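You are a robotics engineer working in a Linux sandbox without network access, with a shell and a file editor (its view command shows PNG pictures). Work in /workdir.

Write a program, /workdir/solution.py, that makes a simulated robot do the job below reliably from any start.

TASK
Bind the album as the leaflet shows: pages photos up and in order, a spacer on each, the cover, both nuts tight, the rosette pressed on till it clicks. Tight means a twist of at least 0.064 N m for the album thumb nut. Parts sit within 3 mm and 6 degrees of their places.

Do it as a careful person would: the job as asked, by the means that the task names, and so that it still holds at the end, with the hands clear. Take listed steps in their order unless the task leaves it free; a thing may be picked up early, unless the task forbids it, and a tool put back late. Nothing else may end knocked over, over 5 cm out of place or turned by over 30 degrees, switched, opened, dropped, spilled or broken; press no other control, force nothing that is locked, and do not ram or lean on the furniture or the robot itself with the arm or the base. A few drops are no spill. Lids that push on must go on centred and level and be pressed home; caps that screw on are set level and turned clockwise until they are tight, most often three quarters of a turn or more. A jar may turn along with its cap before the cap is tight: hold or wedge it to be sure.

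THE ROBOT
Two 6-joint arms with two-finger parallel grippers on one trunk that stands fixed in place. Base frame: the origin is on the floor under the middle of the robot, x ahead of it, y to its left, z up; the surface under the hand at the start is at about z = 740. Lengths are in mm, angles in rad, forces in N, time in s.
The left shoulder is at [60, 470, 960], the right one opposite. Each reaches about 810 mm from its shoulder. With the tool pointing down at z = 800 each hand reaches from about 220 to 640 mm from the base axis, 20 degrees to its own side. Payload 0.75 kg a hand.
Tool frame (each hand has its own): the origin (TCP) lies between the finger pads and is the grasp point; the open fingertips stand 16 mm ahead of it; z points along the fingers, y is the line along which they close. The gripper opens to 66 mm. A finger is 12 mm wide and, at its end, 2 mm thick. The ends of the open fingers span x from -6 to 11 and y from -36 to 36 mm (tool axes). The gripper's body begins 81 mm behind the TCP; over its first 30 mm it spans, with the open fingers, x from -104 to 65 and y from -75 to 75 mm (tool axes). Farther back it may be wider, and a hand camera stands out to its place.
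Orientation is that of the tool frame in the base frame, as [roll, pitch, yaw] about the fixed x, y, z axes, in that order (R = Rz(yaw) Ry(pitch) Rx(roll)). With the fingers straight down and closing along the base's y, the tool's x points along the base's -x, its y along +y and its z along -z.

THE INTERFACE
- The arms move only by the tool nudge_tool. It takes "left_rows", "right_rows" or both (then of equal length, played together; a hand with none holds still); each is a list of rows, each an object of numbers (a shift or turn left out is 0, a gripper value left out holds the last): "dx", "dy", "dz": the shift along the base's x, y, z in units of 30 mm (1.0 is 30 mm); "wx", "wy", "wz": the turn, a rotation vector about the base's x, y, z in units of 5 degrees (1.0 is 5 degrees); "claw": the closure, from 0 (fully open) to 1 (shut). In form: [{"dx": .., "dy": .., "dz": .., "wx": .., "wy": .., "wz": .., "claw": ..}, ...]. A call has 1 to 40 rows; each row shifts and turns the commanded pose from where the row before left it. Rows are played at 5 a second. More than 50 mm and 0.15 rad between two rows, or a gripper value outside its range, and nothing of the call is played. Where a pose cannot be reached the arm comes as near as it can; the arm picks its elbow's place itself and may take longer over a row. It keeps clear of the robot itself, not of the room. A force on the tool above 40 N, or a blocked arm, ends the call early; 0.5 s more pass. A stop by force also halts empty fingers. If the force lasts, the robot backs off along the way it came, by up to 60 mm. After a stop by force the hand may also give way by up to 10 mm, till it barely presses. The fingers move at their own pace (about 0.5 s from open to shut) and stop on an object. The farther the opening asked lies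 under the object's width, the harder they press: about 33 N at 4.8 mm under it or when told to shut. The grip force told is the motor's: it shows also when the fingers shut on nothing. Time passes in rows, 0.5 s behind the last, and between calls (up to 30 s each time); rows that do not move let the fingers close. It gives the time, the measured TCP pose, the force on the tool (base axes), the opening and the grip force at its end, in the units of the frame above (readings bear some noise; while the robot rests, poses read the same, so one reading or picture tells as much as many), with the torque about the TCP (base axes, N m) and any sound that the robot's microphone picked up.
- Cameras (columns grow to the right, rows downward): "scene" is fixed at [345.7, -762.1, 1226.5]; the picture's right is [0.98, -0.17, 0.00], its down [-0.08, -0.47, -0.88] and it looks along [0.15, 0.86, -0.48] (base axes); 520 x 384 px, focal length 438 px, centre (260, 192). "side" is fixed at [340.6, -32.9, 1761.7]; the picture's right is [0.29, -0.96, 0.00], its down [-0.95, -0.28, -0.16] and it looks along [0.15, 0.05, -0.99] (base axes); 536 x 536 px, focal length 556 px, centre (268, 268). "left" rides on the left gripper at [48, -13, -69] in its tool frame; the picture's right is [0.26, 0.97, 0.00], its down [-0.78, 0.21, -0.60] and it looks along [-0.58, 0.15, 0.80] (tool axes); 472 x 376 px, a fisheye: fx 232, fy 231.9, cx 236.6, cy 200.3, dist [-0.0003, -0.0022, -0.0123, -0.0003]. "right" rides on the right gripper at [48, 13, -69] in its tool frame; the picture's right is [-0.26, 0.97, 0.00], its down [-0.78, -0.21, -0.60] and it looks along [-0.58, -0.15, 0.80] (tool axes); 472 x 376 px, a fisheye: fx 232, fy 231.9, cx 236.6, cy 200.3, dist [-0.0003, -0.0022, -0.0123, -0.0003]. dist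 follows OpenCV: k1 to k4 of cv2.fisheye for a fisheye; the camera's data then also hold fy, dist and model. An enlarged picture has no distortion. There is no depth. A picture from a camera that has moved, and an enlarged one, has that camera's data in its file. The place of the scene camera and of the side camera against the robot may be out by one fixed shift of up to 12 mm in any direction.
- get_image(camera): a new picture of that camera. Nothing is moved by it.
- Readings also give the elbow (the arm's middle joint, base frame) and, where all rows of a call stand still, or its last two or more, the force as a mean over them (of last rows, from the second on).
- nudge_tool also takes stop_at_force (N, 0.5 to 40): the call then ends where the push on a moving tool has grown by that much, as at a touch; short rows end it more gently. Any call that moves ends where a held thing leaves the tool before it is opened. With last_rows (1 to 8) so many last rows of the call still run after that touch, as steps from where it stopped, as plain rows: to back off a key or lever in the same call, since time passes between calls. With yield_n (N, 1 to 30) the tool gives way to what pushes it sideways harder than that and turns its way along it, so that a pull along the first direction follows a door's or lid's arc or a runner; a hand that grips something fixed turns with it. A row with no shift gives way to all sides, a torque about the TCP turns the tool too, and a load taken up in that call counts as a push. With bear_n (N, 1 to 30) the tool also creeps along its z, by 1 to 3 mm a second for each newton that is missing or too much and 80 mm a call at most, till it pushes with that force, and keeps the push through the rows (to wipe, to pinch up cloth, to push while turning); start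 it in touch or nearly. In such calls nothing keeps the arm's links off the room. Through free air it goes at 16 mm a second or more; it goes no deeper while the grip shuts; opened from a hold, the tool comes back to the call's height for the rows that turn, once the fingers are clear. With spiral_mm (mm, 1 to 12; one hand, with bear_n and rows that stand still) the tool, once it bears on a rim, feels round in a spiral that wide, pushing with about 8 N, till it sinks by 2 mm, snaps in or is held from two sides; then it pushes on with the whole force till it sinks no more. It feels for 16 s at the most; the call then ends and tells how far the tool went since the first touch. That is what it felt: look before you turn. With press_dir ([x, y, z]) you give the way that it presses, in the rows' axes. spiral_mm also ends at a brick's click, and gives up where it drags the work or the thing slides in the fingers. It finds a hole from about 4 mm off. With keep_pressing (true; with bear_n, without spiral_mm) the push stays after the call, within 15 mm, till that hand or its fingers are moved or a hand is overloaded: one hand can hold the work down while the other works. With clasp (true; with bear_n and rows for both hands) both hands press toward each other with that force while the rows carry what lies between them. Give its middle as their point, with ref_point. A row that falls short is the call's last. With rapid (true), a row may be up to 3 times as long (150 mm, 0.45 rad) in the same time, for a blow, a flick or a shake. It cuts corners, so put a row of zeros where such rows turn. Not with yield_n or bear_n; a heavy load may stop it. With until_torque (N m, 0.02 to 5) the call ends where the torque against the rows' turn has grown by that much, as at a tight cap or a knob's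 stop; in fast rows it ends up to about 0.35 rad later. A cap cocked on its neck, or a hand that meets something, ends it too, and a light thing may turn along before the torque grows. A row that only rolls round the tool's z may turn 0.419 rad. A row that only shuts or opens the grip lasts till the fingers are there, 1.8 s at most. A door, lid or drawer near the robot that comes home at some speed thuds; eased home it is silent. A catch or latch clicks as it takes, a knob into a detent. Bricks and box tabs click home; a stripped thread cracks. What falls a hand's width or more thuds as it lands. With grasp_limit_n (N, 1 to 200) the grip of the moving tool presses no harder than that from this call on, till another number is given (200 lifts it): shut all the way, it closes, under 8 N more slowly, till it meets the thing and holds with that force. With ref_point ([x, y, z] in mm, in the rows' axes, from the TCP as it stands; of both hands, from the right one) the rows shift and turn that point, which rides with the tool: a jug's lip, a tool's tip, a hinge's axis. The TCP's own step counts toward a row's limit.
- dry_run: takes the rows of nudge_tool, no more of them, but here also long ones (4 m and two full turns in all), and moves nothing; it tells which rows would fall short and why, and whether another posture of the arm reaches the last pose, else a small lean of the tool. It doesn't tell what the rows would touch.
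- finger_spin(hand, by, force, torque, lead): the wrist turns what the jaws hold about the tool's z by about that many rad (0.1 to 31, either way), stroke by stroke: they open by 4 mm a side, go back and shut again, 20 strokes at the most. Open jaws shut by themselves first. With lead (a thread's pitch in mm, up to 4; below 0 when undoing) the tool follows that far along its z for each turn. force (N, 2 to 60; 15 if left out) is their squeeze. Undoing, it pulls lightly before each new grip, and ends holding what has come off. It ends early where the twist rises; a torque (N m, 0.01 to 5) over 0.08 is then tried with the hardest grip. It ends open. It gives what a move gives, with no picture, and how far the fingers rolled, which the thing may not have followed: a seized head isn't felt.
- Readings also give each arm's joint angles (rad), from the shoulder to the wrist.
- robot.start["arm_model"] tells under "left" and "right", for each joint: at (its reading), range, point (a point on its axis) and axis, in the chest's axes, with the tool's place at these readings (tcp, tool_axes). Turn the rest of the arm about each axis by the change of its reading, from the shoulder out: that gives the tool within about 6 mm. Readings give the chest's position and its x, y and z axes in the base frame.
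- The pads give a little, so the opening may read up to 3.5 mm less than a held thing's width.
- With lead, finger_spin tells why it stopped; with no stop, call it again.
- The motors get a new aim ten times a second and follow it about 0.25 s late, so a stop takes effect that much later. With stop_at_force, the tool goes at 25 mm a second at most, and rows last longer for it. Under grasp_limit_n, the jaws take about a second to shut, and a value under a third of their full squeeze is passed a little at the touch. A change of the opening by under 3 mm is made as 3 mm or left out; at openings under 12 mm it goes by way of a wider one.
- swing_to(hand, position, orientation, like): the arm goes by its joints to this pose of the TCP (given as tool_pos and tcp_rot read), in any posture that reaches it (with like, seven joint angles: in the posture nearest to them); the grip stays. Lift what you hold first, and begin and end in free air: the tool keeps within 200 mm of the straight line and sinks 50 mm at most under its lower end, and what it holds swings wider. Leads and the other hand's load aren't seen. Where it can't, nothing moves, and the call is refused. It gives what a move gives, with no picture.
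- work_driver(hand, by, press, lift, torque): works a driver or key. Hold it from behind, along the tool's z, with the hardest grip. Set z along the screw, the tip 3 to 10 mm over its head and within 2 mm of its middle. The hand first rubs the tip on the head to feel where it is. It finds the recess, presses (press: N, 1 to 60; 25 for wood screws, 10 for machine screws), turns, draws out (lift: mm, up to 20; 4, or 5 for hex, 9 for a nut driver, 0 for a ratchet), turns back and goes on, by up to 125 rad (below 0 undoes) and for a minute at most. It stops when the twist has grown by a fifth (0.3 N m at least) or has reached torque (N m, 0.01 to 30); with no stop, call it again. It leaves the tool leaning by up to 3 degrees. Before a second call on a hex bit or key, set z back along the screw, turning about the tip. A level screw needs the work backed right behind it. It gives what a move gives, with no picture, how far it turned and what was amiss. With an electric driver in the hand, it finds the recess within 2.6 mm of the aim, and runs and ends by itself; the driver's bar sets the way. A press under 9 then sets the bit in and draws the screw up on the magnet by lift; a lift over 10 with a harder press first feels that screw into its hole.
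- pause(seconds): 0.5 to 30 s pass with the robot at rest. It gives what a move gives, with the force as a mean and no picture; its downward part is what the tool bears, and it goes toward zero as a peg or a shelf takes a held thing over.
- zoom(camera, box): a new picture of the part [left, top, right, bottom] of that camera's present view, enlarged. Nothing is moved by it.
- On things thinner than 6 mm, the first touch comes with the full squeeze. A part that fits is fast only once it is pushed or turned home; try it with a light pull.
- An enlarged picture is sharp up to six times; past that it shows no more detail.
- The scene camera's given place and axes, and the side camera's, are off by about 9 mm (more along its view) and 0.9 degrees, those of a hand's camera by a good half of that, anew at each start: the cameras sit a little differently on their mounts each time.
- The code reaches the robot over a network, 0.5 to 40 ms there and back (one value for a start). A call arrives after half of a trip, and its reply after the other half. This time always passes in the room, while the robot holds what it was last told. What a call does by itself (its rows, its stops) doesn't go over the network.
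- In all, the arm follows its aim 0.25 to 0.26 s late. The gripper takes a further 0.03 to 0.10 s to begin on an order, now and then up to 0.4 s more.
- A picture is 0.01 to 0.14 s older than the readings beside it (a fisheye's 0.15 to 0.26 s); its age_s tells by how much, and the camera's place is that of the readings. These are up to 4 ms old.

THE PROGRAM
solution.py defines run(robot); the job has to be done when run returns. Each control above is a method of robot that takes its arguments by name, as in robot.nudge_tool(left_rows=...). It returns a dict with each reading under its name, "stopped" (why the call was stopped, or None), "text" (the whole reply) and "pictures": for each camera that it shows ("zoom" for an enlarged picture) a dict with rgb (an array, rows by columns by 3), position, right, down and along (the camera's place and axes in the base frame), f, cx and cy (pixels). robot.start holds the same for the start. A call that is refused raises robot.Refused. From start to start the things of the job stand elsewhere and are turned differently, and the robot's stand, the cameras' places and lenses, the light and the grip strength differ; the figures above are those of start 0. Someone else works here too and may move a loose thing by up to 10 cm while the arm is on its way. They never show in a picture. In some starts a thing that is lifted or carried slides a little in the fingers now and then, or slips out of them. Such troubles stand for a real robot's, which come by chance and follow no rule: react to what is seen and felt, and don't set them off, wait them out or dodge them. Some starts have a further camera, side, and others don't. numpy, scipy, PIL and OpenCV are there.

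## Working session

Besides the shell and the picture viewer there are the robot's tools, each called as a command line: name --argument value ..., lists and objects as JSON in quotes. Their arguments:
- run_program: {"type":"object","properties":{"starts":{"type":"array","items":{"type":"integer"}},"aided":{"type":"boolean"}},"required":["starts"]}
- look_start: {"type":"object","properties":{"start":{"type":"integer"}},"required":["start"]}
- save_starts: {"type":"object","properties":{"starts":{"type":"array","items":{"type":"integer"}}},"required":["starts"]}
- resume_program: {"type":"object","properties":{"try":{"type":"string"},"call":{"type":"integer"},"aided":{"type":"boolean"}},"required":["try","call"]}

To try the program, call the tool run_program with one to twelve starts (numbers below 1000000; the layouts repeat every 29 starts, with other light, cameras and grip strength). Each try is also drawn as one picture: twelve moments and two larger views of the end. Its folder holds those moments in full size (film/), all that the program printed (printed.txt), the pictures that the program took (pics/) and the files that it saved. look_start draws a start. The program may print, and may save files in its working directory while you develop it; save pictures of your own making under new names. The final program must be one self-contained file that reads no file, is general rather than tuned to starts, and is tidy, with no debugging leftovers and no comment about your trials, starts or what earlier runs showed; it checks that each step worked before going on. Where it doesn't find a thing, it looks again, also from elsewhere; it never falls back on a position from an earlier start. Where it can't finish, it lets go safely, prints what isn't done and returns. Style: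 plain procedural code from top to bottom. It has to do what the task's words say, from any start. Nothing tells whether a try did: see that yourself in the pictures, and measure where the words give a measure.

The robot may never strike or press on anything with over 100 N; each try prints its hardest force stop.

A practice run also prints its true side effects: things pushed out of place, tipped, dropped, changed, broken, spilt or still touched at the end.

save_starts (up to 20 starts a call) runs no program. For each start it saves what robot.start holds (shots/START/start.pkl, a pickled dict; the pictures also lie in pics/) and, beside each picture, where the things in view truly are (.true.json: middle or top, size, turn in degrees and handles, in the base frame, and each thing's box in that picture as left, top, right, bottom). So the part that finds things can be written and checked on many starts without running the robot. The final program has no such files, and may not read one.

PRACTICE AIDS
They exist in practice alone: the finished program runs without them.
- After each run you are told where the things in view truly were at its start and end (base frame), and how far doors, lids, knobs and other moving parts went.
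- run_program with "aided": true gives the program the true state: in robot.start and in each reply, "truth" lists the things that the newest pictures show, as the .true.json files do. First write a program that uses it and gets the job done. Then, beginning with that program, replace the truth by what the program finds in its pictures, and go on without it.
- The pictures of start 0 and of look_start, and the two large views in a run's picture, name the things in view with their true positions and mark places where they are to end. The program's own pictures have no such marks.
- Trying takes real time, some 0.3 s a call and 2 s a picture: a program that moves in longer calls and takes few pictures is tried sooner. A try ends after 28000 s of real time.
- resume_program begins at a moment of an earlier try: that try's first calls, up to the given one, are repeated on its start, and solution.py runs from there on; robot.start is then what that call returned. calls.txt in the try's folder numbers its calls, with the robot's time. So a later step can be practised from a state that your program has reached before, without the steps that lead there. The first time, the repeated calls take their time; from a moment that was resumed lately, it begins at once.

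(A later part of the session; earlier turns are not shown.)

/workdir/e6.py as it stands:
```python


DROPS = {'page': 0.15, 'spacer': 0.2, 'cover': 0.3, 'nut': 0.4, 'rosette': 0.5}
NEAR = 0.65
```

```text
truly, at the start (base frame, mm): red album page middle [635.0, 295.0, 755.0], turned -90.0 degrees; spacer strip middle [480.0, -100.0, 754.0], turned -90.0 degrees; cream album page middle [480.0, 205.0, 755.0], turned -90.0 degrees; spacer strip middle [480.0, -148.0, 754.0], turned -90.0 degrees; green album page middle [480.0, 385.0, 755.0], turned -90.0 degrees; spacer strip middle [480.0, -196.0, 754.0], turned -90.0 degrees; pink album page middle [635.0, 205.0, 755.0], turned -90.0 degrees; spacer strip middle [480.0, -244.0, 754.0], turned -90.0 degrees; blue album page middle [480.0, 295.0, 755.0], turned -90.0 degrees; spacer strip middle [480.0, -292.0, 754.0], turned -90.0 degrees; album front cover middle [635.0, -105.0, 757.0], turned -90.0 degrees; album thumb nut middle [374.0, -260.0, 746.0], turned 38.0 degrees; album thumb nut middle [501.0, -356.0, 746.0], turned 167.0 degrees; red rosette middle [633.0, -242.0, 752.0], turned 150.0 degrees; album back cover middle [505.0, 50.0, 765.0], turned -90.0 degrees; brown project board middle [560.0, 50.0, 746.0], turned -90.0 degrees
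truly, at the end (base frame, mm): red album page middle [496.0, 54.0, 751.0], turned -90.0 degrees; spacer strip middle [497.0, 74.0, 752.0], turned -90.0 degrees; cream album page middle [496.0, 54.0, 756.0], turned -90.0 degrees; spacer strip middle [496.0, 74.0, 757.0], turned -90.0 degrees; green album page middle [496.0, 54.0, 761.0], turned -90.0 degrees; spacer strip middle [496.0, 74.0, 762.0], turned -90.0 degrees; pink album page middle [496.0, 54.0, 766.0], turned -90.0 degrees; spacer strip middle [496.0, 74.0, 767.0], turned -90.0 degrees; blue album page middle [496.0, 54.0, 771.0], turned -90.0 degrees; spacer strip middle [496.0, 74.0, 772.0], turned -90.0 degrees; album front cover middle [496.0, 54.0, 778.0], turned -90.0 degrees; album thumb nut middle [457.0, 74.0, 783.0], turned 129.0 degrees; album thumb nut middle [537.0, 73.0, 783.0], turned -75.0 degrees; red rosette middle [496.0, 45.0, 783.0], turned -172.0 degrees; album back cover middle [496.0, 54.0, 765.0], turned -91.0 degrees; brown project board middle [552.0, 54.0, 746.0], turned -90.0 degrees
31, 0, 0, -1.5] -0.0 None hind 0.0
  sight rosette 1.0 [ 0.7 -0.7  1.9 -3.5 -8.8  0. ]
  pick rosette [ 0.8  0.6  0.2  4.7 -6.9 -0.6] [-0.2  0.5 -0.5  1.6 -2.8  0. ] 29.3
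  hold 0.78 [ 0.7  0.5  0.1 -0.4 -2.5  0. ] 29.3
  stud 0.89 [1.  0.6 5. ]
  above [-0.8 -0.3 11.2 -0.5  0.6 -3.6]
  above [ 0.1 -1.1  5.9 -2.5  3.9  1.9]
  hold 0.88 [ 0.2  0.3  0.1 -0.6 -0.7  0. ] 29.3
  hold 0.72 [-0.2 -0.4  0.1 -0.9 -0.5  0. ] 29.3
  in [ 0.5  0.1 -5.3  1.4 -2.  -1.4]
  touch [ 1.   0.6  2.4  5.6 -4.7 -4.6]
  press 8 [2.2, 2.4, 7.0] [-0.3 -0.1  0.9 11.  12.6 -9.3] [457  74 783] 129 0 | [537  73 783] -75 0 | [496  45 783] -172 2 | [497  54 765] -91 0 |
   [call 744 nudge_tool] heard: snap
  press 13 [0.8, 0.7, 12.5] [ -0.3  -0.4   0.2  12.9  18.6 -13.1] [457  74 783] 129 0 | [537  73 783] -75 0 | [496  45 782] -172 0 | [496  54 765] -91 0 |
  sight rosette 0.95 [ -1.   -1.    3.5 -33.4  -7.8  -0. ]
CHECKPOINT press_on rosette call 749 real 5308
The album is bound.
calls 753 real 5314 18:22 19:50 
............................................................................................................................................................................................................................................................................................................................................................................................................................................................................................................................................................................................................................................................................................................................................................................................................................................................................................................................................................................................................................................................................................................................................................................................................................................................................................................................................................................................................................................................................................................................................................

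start 9: the program ran to its end; ended at 932 s after 421 calls; force stops 0; side effects: none; picture: runs/037_start9/film.png
truly, at the start (base frame, mm): red album page middle [635.0, 295.0, 755.0], turned -90.0 degrees; spacer strip middle [480.0, -100.0, 754.0], turned -90.0 degrees; cream album page middle [480.0, 205.0, 755.0], turned -90.0 degrees; spacer strip middle [480.0, -148.0, 754.0], turned -90.0 degrees; green album page middle [480.0, 385.0, 755.0], turned -90.0 degrees; spacer strip middle [480.0, -196.0, 754.0], turned -90.0 degrees; pink album page middle [635.0, 205.0, 755.0], turned -90.0 degrees; spacer strip middle [480.0, -244.0, 754.0], turned -90.0 degrees; blue album page middle [480.0, 295.0, 755.0], turned -90.0 degrees; spacer strip middle [480.0, -292.0, 754.0], turned -90.0 degrees; album front cover middle [635.0, -105.0, 757.0], turned -90.0 degrees; album thumb nut middle [581.0, -293.0, 752.0], turned -75.0 degrees; album thumb nut middle [434.0, -36.0, 752.0], turned -159.0 degrees; red rosette middle [679.0, -253.0, 752.0], turned -21.0 degrees; album back cover middle [505.0, 50.0, 765.0], turned -90.0 degrees; brown project board middle [560.0, 50.0, 746.0], turned -90.0 degrees
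truly, at the end (base frame, mm): red album page middle [504.0, 50.0, 751.0], turned -90.0 degrees; spacer strip middle [504.0, 70.0, 752.0], turned -90.0 degrees; cream album page middle [504.0, 51.0, 756.0], turned -90.0 degrees; spacer strip middle [504.0, 70.0, 757.0], turned -89.0 degrees; green album page middle [504.0, 49.0, 761.0], turned -90.0 degrees; spacer strip middle [440.0, 8.0, 754.0], turned 13.0 degrees; pink album page middle [635.0, 205.0, 755.0], turned -90.0 degrees; spacer strip middle [480.0, -244.0, 754.0], turned -90.0 degrees; blue album page middle [480.0, 295.0, 755.0], turned -90.0 degrees; spacer strip middle [480.0, -292.0, 754.0], turned -90.0 degrees; album front cover middle [635.0, -105.0, 757.0], turned -90.0 degrees; album thumb nut middle [581.0, -293.0, 752.0], turned -75.0 degrees; album thumb nut middle [434.0, -36.0, 752.0], turned -159.0 degrees; red rosette middle [679.0, -253.0, 752.0], turned -21.0 degrees; album back cover middle [504.0, 50.0, 765.0], turned -90.0 degrees; brown project board middle [560.0, 50.0, 746.0], turned -90.0 degrees
 -0.4 -0.4  5.1  5.3 -1.3] 14.8
   [call 287 nudge_tool] stopped in row 14 (left hand): the held thing left the tool; the commanded pose is now the measured one
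  LOOK FOR spacer [-115.  -41.   41.]
  found spacer False 1.0 [-120.2  -42.6    4. ] [-120.2  -42.6    4. ] [159.   1.] T [-121  -43    6] y-21 t32 |
  posts 0.68 0.63 [[40.0, 19.8], [-40.2, 19.8]]
  NOT SEEN [(np.float64(0.86), array([37.6,  3.3])), (np.float64(0.9), array([29.5,  1.3]))]
  plan spacer 1.3 left [31, -24, 0, 3] -21.0 None hind 0.0
  sight spacer 0.82 [ -0.2   0.3  -0.4  26.  -19.4   2.1]
  pick spacer [ 0.4  0.2 -0.1  5.4 -1.1  0.9] [-1.   0.2 -0.8  5.8  4.1  3.6] 2.3
  plan spacer 1.3 left [31, -24, 0, 3] -21.0 None hind 0.0
  sight spacer 0.38 [ 1.2 -8.4 -6.   1.5 -8.9 -2.4]
  sight spacer 0.3 [-2.5 -0.2 -2.4  3.7  8.1 -4.5]
  LOOK FOR spacer [-142.  -33.   37.]
Stopped: not found: spacer
Not done: spacer, pink page, spacer, blue page, spacer, front cover, nut, nut, rosette
calls 421 real 1090 18:22 18:40 
............................................................................................................................................................................................................................................................................................................................................................................................................................................................................................................................................................................................................................................................................................................................................................................................................................................................................................................................................................................................................................................................................................................................................................................................................................................................................................................................................................................................................................................................................................................................................................
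```

```bash
cd /workdir && awk '/CHECKPOINT stack_up front cover/{f=1} f' runs/037_start6/printed.txt | cut -c1-190 | head -70
```

```text
CHECKPOINT stack_up front cover call 381 real 1271
  plan nut 15.5 right [31, 0, 0, -2.5] 0.0 (array([-125.,  -74.,    0.]), np.float64(0.0)) hind 0.0
  sight nut 1.0 [0.3 0.4 0.1 7.4 4.7 0. ]
  pick nut [ 0.2 -0.1  0.5 -2.1  3.2 -1.5] [ 0.3  0.1  0.4 -2.4  3.1  1.2] 17.1
  release [-0.4 -1.  -0.8 -4.6 -1.4  0.8]
  plan nut 9.5 left [31, 0, 0, -2.5] -8.0 None hind 0.0
  sight nut 1.0 [-0.2 -1.  -0.2  3.5 -2.6 -0. ]
  pick nut [ 0.2 -0.8 -0.4  2.8 -0.   1. ] [-0.2  0.1 -1.8  3.3  2.2  2.8] 17.1
  hold 1.0 [-0.2  0.1 -0.  -0.3 -0.6 -0. ] 17.1
  post 0.96 [0.6 0.  0. ] 21
  above [-0.1  0.5 12.1 -0.9 -0.4  4.7]
  above [-1.1  0.4  0.9  6.   8.4 -4.5]
  hold 1.0 [ 0.   0.  -0.  -0.2 -0.1 -0. ] 17.1
  hold 1.0 [ 0.1  0.1 -0.  -0.  -0.2 -0. ] 17.1
  in [  4.4   1.1   4.1  -2.2 -10.   -1. ]
  above [ 5.2  4.1 18.  -1.3 -7.2  8.9]
  above [ 8.6  9.5  4.5  5.3 -2.5 17. ]
  hold 1.0 [ 0.3 -0.  -0.  -0.4 -0.6 -0. ] 17.1
  hold 1.0 [ 0.8 -0.   0.  -0.4 -0.3  0. ] 17.1
  in [ 10.1   6.3   4.2  -0.8 -14.2   9.1]
  above [4.1 5.7 9.2 5.8 1.3 9. ]
  above [ 3.2  2.   8.6 -5.1 -5.2  5.2]
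  hold 1.0 [ 0.1  0.  -0.  -0.6 -0.7 -0. ] 17.1
  hold 1.0 [ 0.3  0.   0.  -0.3 -0.6  0. ] 17.1
  in [  4.7   3.3   3.9  -0.3 -11.1  11.7]
  above [ 1.1  1.9 11.2  4.   2.3  4.9]
  above [ 2.3  2.   5.6 -3.2 -2.1  4. ]
  hold 1.0 [ 0.1 -0.  -0.  -0.1 -0.2 -0. ] 17.1
  hold 1.0 [ 0.1  0.  -0.  -0.6 -0.6 -0. ] 17.1
  in [  3.9   1.2   3.9   0.7 -13.5   2.8]
  above [ 1.7  1.9 12.5  3.6  2.2  3.8]
  above [ 1.5 -0.8  8.  -5.4 -5.9 -1.9]
  hold 1.0 [ 0.1  0.  -0.  -0.5 -0.3 -0. ] 17.1
  hold 1.0 [ 0.2  0.  -0.   0.   0.3 -0. ] 17.1
  in [  5.7   1.7   3.6   0.2 -18.5   4.3]
   [call 438 nudge_tool] stopped in row 9 (left hand): the held thing left the tool; the commanded pose is now the measured one
  LOOK FOR nut [-62. -45.  70.]
  found nut True 1.0 [  9.2 -47.6  36.4] [ 31.6 -49.6   0. ] [-0.  4.] T [  5 -47  47] y9 t6 | T [  -6 -408    0] y-9 t0 |
  plan nut 20.6 left [36, 0, 0, -2.5] -53.0 None hind 6.1
  sight nut 0.38 [ 2.6  1.4 -0.8 -0.5  2.  -0. ]
  LOOK FOR nut [ 34. -54.  36.]
  found nut True 0.98 [  4.4 -47.8  36.4] [ -3.8 -48.8   0. ] [-0.  2.] T [  5 -47  47] y9 t6 | T [  -6 -408    0] y-9 t0 |
  plan nut 18.2 right [39, 0, 0, -2.5] 67.0 (array([-125.,  -74.,    0.]), np.float64(0.0)) hind 0.1
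  fallen? 486.5625 [6.1 6.5] 0.02 [1.   0.09] [12.3 12.1]
  sight nut 0.46 [12.1  8.5  0.6  2.8 -2.5  0. ]
  sight nut 0.46 [14.5 14.2  5.9  1.1  4.6  0. ]
  sight nut 0.5 [-1.2 -2.2  0.   3.  -0.4  0. ]
  sight nut 0.42 [13.7  9.6 -4.7  5.1 -2.4  0. ]
  LOOK FOR nut [ -4. -44.  39.]
  found nut True 1.0 [  5.9 -47.2  34.5] [  6.7 -44.2   0. ] [-0.  0.] T [  5 -47  47] y9 t6 | T [  -6 -408    0] y-9 t0 |
  plan nut 29.2 right [42, -2.97, 0, -2.5] 75.0 (array([-125.,  -74.,    0.]), np.float64(0.0)) hind 1.5
  fallen? 539.0 [6.2 7. ] 0.14 [0.67 0.74] [-4.9 11.9]
  sight nut 0.7 [ 0.1 -2.9 -0.1  5.9 -2.   0. ]
  sight nut 0.5 [-5.5 16.6  5.4 -2.9  2.3 -0. ]
  sight nut 0.42 [-10.3  13.9   1.    7.8  -5.3   0. ]
  sight nut 0.46 [-8.  20.5 -3.9 -3.7 -2.9  0. ]
  LOOK FOR nut [  5. -42.  39.]
  found nut True 1.0 [  5.4 -47.3  35. ] [  4.6 -44.3   0. ] [0. 1.] T [  5 -47  47] y9 t6 | T [  -6 -408    0] y-9 t0 |
  plan nut 28.9 right [42, -2.97, 0, -2.5] 75.0 (array([-125.,  -74.,    0.]), np.float64(0.0)) hind 1.5
  fallen? 550.75 [5.9 7.5] 0.03 [-0.96 -0.27] [0.6 9.2]
  sight nut 0.54 [ 0.8  4.8  1.3 -8.8  0.1  0. ]
  sight nut 0.46 [ 4.3 13.8 -3.9  3.8  7.2  0. ]
  sight nut 0.42 [4.3 8.7 0.6 8.3 2.2 0. ]
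  LOOK FOR nut [  2. -46.  39.]
  found nut True 1.0 [  5.7 -47.   35.1] [  6.  -43.1   0. ] [-0.  1.] T [  5 -47  47] y9 t6 | T [  -6 -408    0] y-9 t0 |
  plan nut 31.6 right [42, -2.97, 0, -2.5] 75.0 (array([-125.,  -74.,    0.]), np.float64(0.0)) hind 3.8
  SHOVE 10.1 right 0 [  1.4 -60.2   6.7] [  5.8 -43.7   6.7] 30.0
  fallen? 493.5625 [5.8 6.8] 0.01 [ 0.98 -0.22] [8.5 9.6]
  sight nut 0.84 [ 3.2  0.7  0.9 -0.1  5.7  0. ]
  at start [  8.8   6.2  30.7  30.3 -40.5   2.1]
```

```bash
cd /workdir && awk '/CHECKPOINT stack_up front cover/{f=1} f' runs/037_start3/printed.txt | cut -c1-170 | head -150
```

```text
CHECKPOINT stack_up front cover call 379 real 1456
  plan nut 17.3 right [39, 0, 0, -2.5] -15.0 None hind 0.0
  sight nut 1.0 [ 0.5  0.8 -2.5 14.3  2.3  0. ]
  pick nut [  0.8  -1.    0.9  -5.8   9.1 -11.8] [-0.1  0.3  0.  -5.9 13.7 -5.9] 17.1
  locate right 321 0.93 0.11 [-1.1  4.1 -0.2  7.6 10.7 -0.6]
  hold 1.0 [ 1.2  0.2  0.   0.1 -0.3  0. ] 17.1
  post 0.93 [-0.2  0.   0. ] 12
  above [ 0.  -2.7  5.5 -8.9  4.9 -3.1]
  above [-1.   0.9 10.4  2.9 -1.2  6.6]
  hold 1.0 [ 0.  -0.   0.   0.3 -0.6  0. ] 17.1
  hold 1.0 [-0.   0.   0.   0.9 -1.1  0. ] 17.1
  in [ 0.2  0.2 -2.3  2.   1.9 -3.1]
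  started [ 0.11  1.19 -3.92] [546  21 788] -174 0 | [506   1 765] -90 0 |
  nut 1.0 [0.7 1. ] 35.9 [-549.2    1. ] [546  20 788] -174 0 | [506   0 765] -90 0 |
   shut [ 1.  -2.2 -2.4] 16.9  turn 32.0 [ 0.4  1.5 -1. ] -0.04 969.1 [545  21 788] 154 1 | [505   1 765] -90 1 |
   shut [ 0.5 -0.5 -1.6] 16.9  turn 34.0 [-0.4  0.4 -1.2] -0.08 976.1 [544  20 788] 121 0 | [504   0 765] -90 0 |
   shut [-0.1 -1.  -0.6] 16.9  turn 33.0 [-0.4  0.1 -1.3] -0.09 982.9 [544  20 788] 90 0 | [504   0 765] -90 0 |
   shut [-0.8 -0.5 -0.2] 17.1  turn 33.0 [-0.5  1.8 -1.5] -0.05 989.7 [544  21 788] 57 1 | [504   1 765] -90 1 |
   shut [-0.7 -0.3 -0.5] 17.1  turn 32.0 [-0.9  1.9 -0.6] -0.07 996.6 [544  21 788] 26 1 | [504   1 765] -90 1 |
   shut [-0.8  1.  -0.2] 17.1  turn 33.0 [-1.4  1.2 -1. ] -0.07 1003.2 [544  22 788] -6 2 | [504   1 766] -90 2 |
   shut [-0.6 -0.3 -0.8] 17.2  turn 33.0 [-1.1  1.3 -0.6] -0.03 1010.0 [544  22 788] -38 2 | [504   1 766] -90 2 |
   shut [-0.6 -0.1 -0.3] 17.1  turn 33.0 [-1.   1.6 -0.4] -0.08 1016.8 [544  22 788] -70 2 | [504   1 766] -90 2 |
  nut 1.0 [-0.1  0.1] 35.3 [-547.1    1. ] [544  21 788] -70 0 | [504   1 765] -90 0 |
   shut [ 1.7 -0.8  0.7] 17.1  turn 33.0 [ 0.7  0.6 -1.1] -0.1 1025.6 [543  21 788] -103 0 | [503   1 765] -90 0 |
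   shut [ 1.   0.2 -0.2] 16.9  turn 32.0 [ 0.3  0.3 -0.5] -0.11 1032.4 [543  20 787] -138 0 | [503   0 765] -90 0 |
   shut [-0.2 -0.1 -0.1] 16.9  turn 33.0 [-0.1  0.8 -0.8] -0.12 1039.3 [542  20 787] -172 0 | [502   0 765] -90 0 |
   shut [-0.3  0.8  0.4] 16.8  turn 33.0 [-0.2  1.2 -1.5] -0.05 1046.1 [542  21 787] 156 1 | [502   1 765] -90 1 |
   shut [-0.1  0.1 -0.4] 16.9  turn 33.0 [-0.4  0.8 -0.8] -0.11 1052.9 [542  21 787] 124 1 | [502   1 765] -90 0 |
   shut [-0.3  1.1  0.6] 16.9  turn 32.0 [-0.3  1.1 -0.5] -0.03 1059.7 [543  22 788] 93 2 | [502   1 766] -90 2 |
   shut [ 0.2 -0.  -0.4] 16.9  turn 32.0 [-0.8  1.  -0.6] 0.02 1066.3 [542  21 787] 62 1 | [502   1 765] -90 1 |
   shut [ 0.1  0.  -0.1] 16.9  turn 32.0 [-0.5  1.2 -0.9] -0.1 1073.2 [542  21 787] 31 1 | [502   1 765] -90 1 |
  nut 1.0 [0.1 0.1] 34.8 [-545.5    1.9] [542  21 787] 31 0 | [502   1 765] -90 0 |
   shut [ 1.2 -1.7  1.1] 17.1  turn 32.0 [ 0.4 -0.  -1.1] -0.09 1080.8 [541  19 787] 0 0 | [501  -1 765] -90 0 |
   shut [ 0.4 -0.2 -0.5] 17.1  turn 33.0 [-0.7  0.4 -0.9] -0.02 1086.0 [540  20 787] -34 0 | [500   0 765] -90 0 |
   shut [-0.4 -0.2 -0.1] 17.1  turn 33.0 [-0.9  0.6 -1.2] -0.1 1091.3 [540  20 787] -68 0 | [500   0 765] -90 0 |
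   shut [-0.2 -0.1 -0.7] 17.1  turn 32.0 [-1.3  1.2 -0.6] -0.1 1096.7 [539  21 787] -102 1 | [499   1 765] -90 1 |
   shut [-0.8 -0.1 -0.5] 17.1  turn 33.0 [-1.3  1.3 -0.8] -0.06 1102.4 [539  21 787] -135 1 | [499   0 765] -90 1 |
   shut [-1.2  0.6 -0.3] 17.1  turn 33.0 [-1.1  1.8 -0.5] -0.02 1107.8 [540  22 787] -168 2 | [500   1 766] -90 2 |
   shut [-0.4 -0.2 -0.1] 16.9  turn 33.0 [-0.9  1.4 -0.6] -0.01 1113.2 [540  21 787] 160 1 | [500   1 766] -90 1 |
   shut [-0.4 -0.1  0.2] 16.8  turn 33.0 [-1.   1.3 -0.6] -0.07 1118.6 [540  21 787] 128 1 | [500   1 766] -90 1 |
  nut 1.0 [-0.1 -0.3] 34.0 [-543.     2.1] [539  21 786] 128 0 | [499   0 765] -90 0 |
   shut [ 1.5 -1.   0.4] 16.9  turn 34.0 [ 1.   0.4 -0.9] -0.18 1125.8 [539  20 786] 94 0 | [499   0 765] -90 0 |
   shut [0.7 0.3 0.8] 16.9  turn 33.0 [ 0.   0.5 -1. ] -0.1 1131.2 [538  20 786] 62 0 | [498   0 765] -90 0 |
   shut [0.5 0.  0.2] 16.9  turn 33.0 [ 0.1  0.1 -1.6] -0.1 1136.9 [538  20 786] 31 0 | [498   0 765] -90 0 |
   shut [-0.2 -0.2 -0. ] 16.9  turn 32.0 [-0.1  0.3 -1.3] -0.05 1142.1 [537  20 786] 1 0 | [497   0 765] -90 0 |
   shut [-0.1 -0.8 -0.7] 17.1  turn 33.0 [-0.5  0.8 -0.9] -0.1 1147.3 [537  20 786] -31 0 | [497   0 765] -90 0 |
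   shut [-0.2 -0.2 -0. ] 17.1  turn 33.0 [-0.6  1.  -0.8] -0.09 1152.6 [537  21 786] -63 1 | [497   0 765] -90 1 |
   shut [-0.8  1.1  0. ] 17.1  turn 33.0 [-0.6  1.2 -0.7] -0.06 1158.0 [538  21 786] -95 1 | [497   1 766] -90 1 |
   shut [-1.   0.1 -0.4] 17.2  turn 33.0 [-0.4  1.  -0.6] -0.05 1163.4 [538  21 786] -127 1 | [497   1 765] -90 1 |
  nut 1.0 [-0.1  0.1] 33.6 [-540.8    3.5] [537  21 786] -127 0 | [497   0 765] -90 0 |
   shut [ 1.6 -1.1 -0.2] 17.1  turn 33.0 [ 1.2  0.2 -0.8] -0.09 1170.8 [537  20 786] -160 0 | [497   0 765] -90 0 |
   shut [ 0.9 -0.4 -0.4] 16.9  turn 33.0 [ 0.1  0.6 -1. ] -0.05 1176.2 [536  21 786] 161 0 | [496   0 765] -90 0 |
   shut [ 0.5 -0.3  0.3] 16.9  turn 33.0 [-0.3  0.7 -0.8] -0.15 1181.8 [535  20 786] 128 0 | [496   0 765] -90 0 |
   shut [-0.2  0.7  0.8] 16.8  turn 32.0 [-0.6  0.7 -1.1] -0.12 1187.2 [535  20 786] 96 0 | [495   0 765] -90 0 |
   shut [-0.3  0.7 -0.1] 16.8  turn 33.0 [-1.3  0.9 -1.2] -0.12 1192.6 [535  20 786] 63 0 | [495   0 765] -90 0 |
   shut [-0.6  0.2 -0.7] 16.9  turn 33.0 [-1.1  1.  -0.3] -0.05 1197.9 [535  21 785] 32 1 | [495   0 765] -90 1 |
   shut [-1.2  0.7 -0.5] 17.1  turn 33.0 [-1.2  0.9 -0.4] -0.03 1203.5 [535  21 785] 0 1 | [495   1 765] -90 1 |
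   shut [-0.6  0.1  0.9] 17.1  turn 33.0 [-1.3  1.1 -1. ] -0.09 1209.2 [535  21 786] -32 1 | [495   1 766] -90 1 |
  nut 1.0 [0.  0.1] 33.2 [-538.4    3.9] [535  21 785] -32 0 | [495   0 765] -90 0 |
   shut [ 1.8 -1.6 -0.6] 17.1  turn 33.0 [ 0.9  0.5 -0.6] -0.07 1216.5 [534  20 785] -64 0 | [494   0 765] -90 0 |
   shut [ 1.5 -0.1  1.3] 17.1  turn 33.0 [ 0.4  0.3 -1.8] -0.18 1222.0 [533  20 785] -97 0 | [494  -1 765] -90 0 |
   shut [ 0.1 -0.1 -0. ] 17.2  turn 32.0 [-0.6  0.5 -0.9] -0.09 1227.3 [532  20 785] -129 0 | [492   0 765] -90 0 |
   shut [ 0.1 -0.3  0.3] 17.1  turn 33.0 [-0.9  0.5 -1.3] -0.09 1232.7 [532  20 785] -165 0 | [492   0 765] -90 0 |
   shut [ 0.1 -0.2 -0.2] 16.9  turn 33.0 [-1.2  1.4 -0.6] -0.07 1238.3 [532  21 785] 159 1 | [492   1 765] -90 1 |
  nut 1.0 [-0.1 -0.3] 32.5 [-536.1    3.1] [532  21 785] 159 0 | [492   0 765] -90 0 |
  tight? 4.09 0.67 33.2 -0.017 [ 3. -1. -3. -4.  1.  2.] [ 4. -4.  0.]
   shut [ 0.4 -0.7 -1.1] 16.8  turn 33.0 [-0.1  0.7 -1. ] -0.19 1245.8 [531  21 785] 126 0 | [491   0 765] -90 0 |
   shut [-0.3  0.1 -0.1] 16.8  turn 32.0 [-0.6  0.8 -0.9] -0.1 1251.7 [530  20 785] 94 0 | [490   0 765] -90 0 |
   shut [-0.3 -0.5 -0.8] 16.9  turn 33.0 [-0.6  1.1 -0.9] -0.05 1257.1 [530  21 785] 62 1 | [490   1 765] -90 1 |
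   shut [-0.5  0.4 -0.4] 16.9  turn 33.0 [-1.   1.5 -0.6] -0.03 1262.7 [530  22 785] 32 2 | [490   1 766] -90 2 |
  nut 1.0 [0.  0.2] 32.4 [-533.8    3.2] [530  21 785] 32 0 | [490   0 765] -90 0 |
  tight? 4.45 0.88 32.5 -0.009 [ 3. -2. -3. -5. -0.  6.] [ 4. -4.  0.]
   shut [ 0.9 -0.5  0.2] 16.9  turn 33.0 [ 0.4  0.2 -0.9] -0.08 1270.2 [529  20 785] 1 0 | [489   0 765] -90 0 |
   shut [0.5 0.5 0.6] 17.1  turn 33.0 [-0.7  0.4 -0.8] -0.08 1275.6 [528  21 784] -30 0 | [488   0 765] -90 0 |
   shut [-0.3 -0.9 -0.3] 17.1  turn 32.0 [-0.9  1.5 -0.4] -0.02 1281.0 [528  21 785] -62 1 | [488   1 765] -90 1 |
   shut [-0.3  0.7 -0.6] 17.1  turn 33.0 [-1.3  1.  -0.7] -0.06 1286.7 [527  21 784] -93 1 | [487   1 765] -90 1 |
  nut 1.0 [ 0.  -0.1] 32.2 [-531.5    1.7] [527  21 784] -93 0 | [487   0 765] -90 0 |
  tight? 4.81 0.8 32.4 -0.009 [ 3. -5.  4. -1. -5.  2.] [ 4. -4.  0.]
   shut [ 0.5 -1.4  0.5] 17.1  turn 32.0 [-0.3  0.3 -0.9] -0.1 1294.1 [526  20 784] -125 0 | [486   0 765] -90 0 |
   shut [-0.   1.   0.3] 17.1  turn 33.0 [-1.1  0.4 -1.2] -0.15 1299.9 [526  20 784] -159 0 | [486   0 765] -90 0 |
   shut [-0.4 -0.8  0. ] 17.1  turn 32.0 [-0.8  1.4 -0.5] -0.04 1305.3 [525  21 784] 168 0 | [485   1 765] -90 0 |
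   shut [-0.1 -0.2  0.1] 17.1  turn 32.0 [-1.1  1.5 -0.6] -0.07 1311.0 [525  21 784] 135 1 | [485   1 765] -90 1 |
  nut 1.0 [-0.   0.1] 32.2 [-529.7   -0.3] [525  21 784] 135 0 | [485   1 765] -90 0 |
  tight? 5.17 0.51 32.2 -0.004 [ 3.  1. -7. -3.  2.  2.] [ 4. -4.  0.]
   shut [ 0.5 -0.4 -0.6] 16.9  turn 33.0 [-1.1  1.1 -1.1] -0.08 1318.8 [524  21 784] 101 0 | [484   1 765] -90 0 |
   shut [-0.3 -0.7  0.5] 16.9  turn 33.0 [-1.3  1.8 -1.2] -0.02 1324.5 [524  21 784] 68 1 | [484   1 765] -90 1 |
   shut [-0.5  0.9  0.3] 16.8  turn 32.0 [-1.7  1.3 -1.2] -0.03 1330.1 [524  21 784] 36 1 | [484   1 765] -90 1 |
   shut [-0.2  1.2  0.1] 16.9  turn 32.0 [-1.8  1.9 -0.6] -0.07 1336.0 [524  22 784] 4 2 | [484   1 766] -90 2 |
  nut 1.0 [ 0.2 -0.1] 31.6 [-527.3    0.8] [523  21 784] 4 0 | [483   1 765] -90 0 |
  tight? 5.53 0.71 32.2 0.011 [ 3. -2. -0. -4. -3.  3.] [ 4. -4.  0.]
   shut [ 1.1 -1.  -0.4] 16.9  turn 33.0 [ 0.1  0.6 -1.1] -0.06 1343.5 [522  20 784] -27 0 | [482   0 765] -90 0 |
   shut [ 0.2 -0.8  0.2] 16.9  turn 32.0 [-0.4  1.4 -1.2] -0.12 1349.1 [521  21 784] -58 1 | [481   1 765] -90 1 |
   shut [-0.   0.  -1.2] 17.1  turn 32.0 [-1.1  1.3 -0.5] -0.01 1354.8 [521  21 784] -90 1 | [481   1 765] -90 0 |
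   shut [-0.9  0.4 -0.1] 17.1  turn 32.0 [-1.4  1.2 -1. ] -0.06 1360.2 [521  21 784] -119 0 | [481   0 765] -90 0 |
  nut 1.0 [ 0.  -0.1] 31.4 [-524.7    1.6] [521  21 784] -119 0 | [481   0 765] -90 0 |
  tight? 5.89 0.63 31.6 0.011 [ 3. -4.  2. -2. -7. -1.] [ 4. -4.  0.]
   shut [ 0.4 -0.   0.9] 17.1  turn 32.0 [ 0.6  0.8 -1. ] 0.07 1367.8 [519  20 783] -142 0 | [479   0 765] -90 0 |
   shut [-0.1 -0.   0.3] 16.8  turn 32.0 [-0.2  1.2 -1.3] 0.04 1373.5 [519  20 783] -142 0 | [478   0 765] -90 0 |
   shut [ 0.1  0.2 -0.3] 16.8  turn 32.0 [-0.2  1.3 -1. ] 0.03 1379.1 [518  20 783] -142 0 | [478   0 765] -90 0 |
   shut [-0.7 -0.2 -1. ] 16.8  turn 31.0 [-0.4  1.5 -0.8] 0.09 1384.7 [518  19 783] -142 0 | [478   0 765] -90 0 |
  nut 1.0 [-0.2 -0.7] 31.2 [-522.4    0.8] [518  20 783] -142 0 | [478   0 765] -90 0 |
  tight? 6.24 0.62 31.4 0.06 [ 2. -1. -5. -3.  1.  2.] [ 4. -4.  0.]
   shut [ 0.8 -0.6 -0.2] 16.8  turn 32.0 [ 0.1  1.4 -0.9] 0.04 1392.1 [517  19 783] -142 0 | [477   0 765] -90 0 |
   shut [0.2 0.3 0.2] 16.8  turn 31.0 [-0.4  0.9 -1.3] 0.05 1397.7 [517  19 783] -142 0 | [476   0 765] -90 0 |
   shut [0.2 0.4 0.4] 16.8  turn 31.0 [-0.6  1.1 -1.5] 0.09 1403.3 [516  19 783] -142 0 | [476   0 765] -90 0 |
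   shut [-0.4  0.1 -0.2] 16.8  turn 32.0 [-0.4  1.7 -1. ] 0.01 1409.0 [516  19 784] -142 0 | [476  -1 765] -90 0 |
   shut [-0.8  0.3 -0.1] 16.8  turn 31.0 [-1.   1.8 -0.9] 0.03 1414.6 [516  19 783] -142 0 | [475  -1 765] -90 0 |
  nut 1.0 [0.1 0. ] 31.5 [-519.4    1.1] [516  19 783] -142 0 | [475  -1 765] -90 0 |
  tight? 6.68 0.45 31.4 0.1 [ 2. -3.  0. -1. -3. -1.] [ 4. -4.  0.]
   shut [ 1.1 -0.7  0.5] 16.8  turn 32.0 [-0.1  0.7 -1.2] 0.08 1422.0 [514  19 783] -142 0 | [474  -1 765] -90 0 |
   shut [ 0.4 -0.6  0.1] 16.8  turn 31.0 [-0.5  0.9 -1.9] 0.06 1427.7 [514  19 783] -142 0 | [473  -1 765] -90 0 |
   shut [-0.1 -0.8 -0.3] 16.9  turn 31.0 [-0.4  1.6 -1.3] 0.06 1433.3 [513  19 783] -142 0 | [473  -1 765] -90 0 |
   shut [-0.5  0.8  0.4] 16.8  turn 31.0 [-0.9  1.6 -1.6] 0.06 1438.7 [513  19 783] -142 0 | [473  -1 765] -90 0 |
  nut 1.0 [-0.1 -0. ] 31.3 [-517.     1.4] [513  19 783] -141 0 | [472  -1 765] -90 0 |
  tight? 7.03 0.44 31.3 0.131 [ 2.  0. -5. -3.  2.  1.] [ 4. -4.  0.]
   shut [ 0.4 -0.4  0.2] 16.8  turn 31.0 [-0.3  1.1 -1.1] 0.02 1446.2 [511  19 783] -142 0 | [471  -1 765] -90 0 |
   shut [0.1 0.3 0.4] 16.8  turn 31.0 [-0.1  1.6 -1.6] 0.07 1451.8 [511  19 783] -142 0 | [471  -1 765] -90 0 |
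   shut [-0.7  0.6 -0.1] 16.8  turn 32.0 [-0.8  1.7 -1.2] 0.1 1457.2 [510  19 783] -142 0 | [470  -1 765] -90 0 |
   shut [-1.   0.2 -1. ] 16.8  turn 32.0 [-0.3  2.4 -0.4] 0.07 1462.8 [510  19 783] -142 0 | [470  -1 765] -90 0 |
  nut 1.0 [-0.  0.] 31.2 [-514.6    1.3] [510  19 783] -142 0 | [470  -1 765] -90 0 |
  tight? 7.38 0.19 31.3 0.136 [ 1. -0. -4. -2.  1.  2.] [ 4. -4.  0.]
CHECKPOINT screw_on nut call 611 real 3969
  plan nut 10.3 left [31, 0, 0, -2.5] 15.0 None hind 2.6
  sight nut 0.67 [ 4.1 -0.5  3.  -6.7  1.5  0. ]
  LOOK FOR nut [-119.  -27.   32.]
  locate right 563 0.83 0.18 [ 2.7 -2.3  2.2 -6.1 -8.  -1.6]
Stopped: not found: nut
Not done: nut, rosette
calls 732 real 4157 18:22 19:32 
..........................................................................................................................................................................
```

```bash
cd /workdir && ls && wc -l a_core.py b_see.py c_plan.py d_work.py dbg.py e6.py && cat build.sh
```

```text
__pycache__
a_core.py
a_core_v1.py
a_core_v4.py
a_core_v5.py
arms.pkl
b_see.py
b_see_v3.py
b_see_v4.py
b_see_v5.py
base0.py
build.sh
c_plan.py
c_plan_v4.py
c_plan_v5.py
c_plan_v6.py
d_work.py
d_work_v1.py
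d_work_v2.py
d_work_v3.py
d_work_v4.py
d_work_v5.py
d_work_v6.py
dbg.py
e1.py
e2.py
e3.py
e4.py
e5.py
e6.py
exp.py
exp0.py
jj.py
kin.py
lib.py
m.py
mont.py
pics
plot.py
res.py
rr.py
runs
shots
sol_keep.py
solution.py
st.py
start0
summ.py
t1.py
t10.py
t11.py
t12.py
t13.py
t14.py
t15.py
t16.py
t17.py
t18.py
t19.pkl
t19.py
t2.py
t20.py
t21.py
t22.py
t23.py
t24.py
t25.py
t26.py
t27.py
t28.py
t29.py
t3.pkl
t3.py
t30.py
t31.py
t32.py
t33.py
t34.py
t35.py
t36.py
t37.py
t38.py
t39.py
t4.py
t40.py
t41.py
t42.py
t43.py
t44.py
t45.py
t46.py
t47.py
t48.py
t49.pkl
t49.py
t5.py
t50.py
t51.py
t52.py
t53.py
t54.py
t55.py
t56.py
t57.py
t58.py
t59.py
t6.py
t60.py
t61.py
t62.py
t63.py
t64.py
t64b.py
t65.py
t66.py
t67.py
t68.py
t69.py
t7.py
t70.py
t8.py
t9.py
tplan.py
v
vis0.py
vis1.py
vv.py
  604 a_core.py
  224 b_see.py
  266 c_plan.py
  750 d_work.py
  106 dbg.py
    4 e6.py
 1954 total
#!/bin/bash
cat "$@" dbg.py > solution.py; python3 -m py_compile solution.py
```

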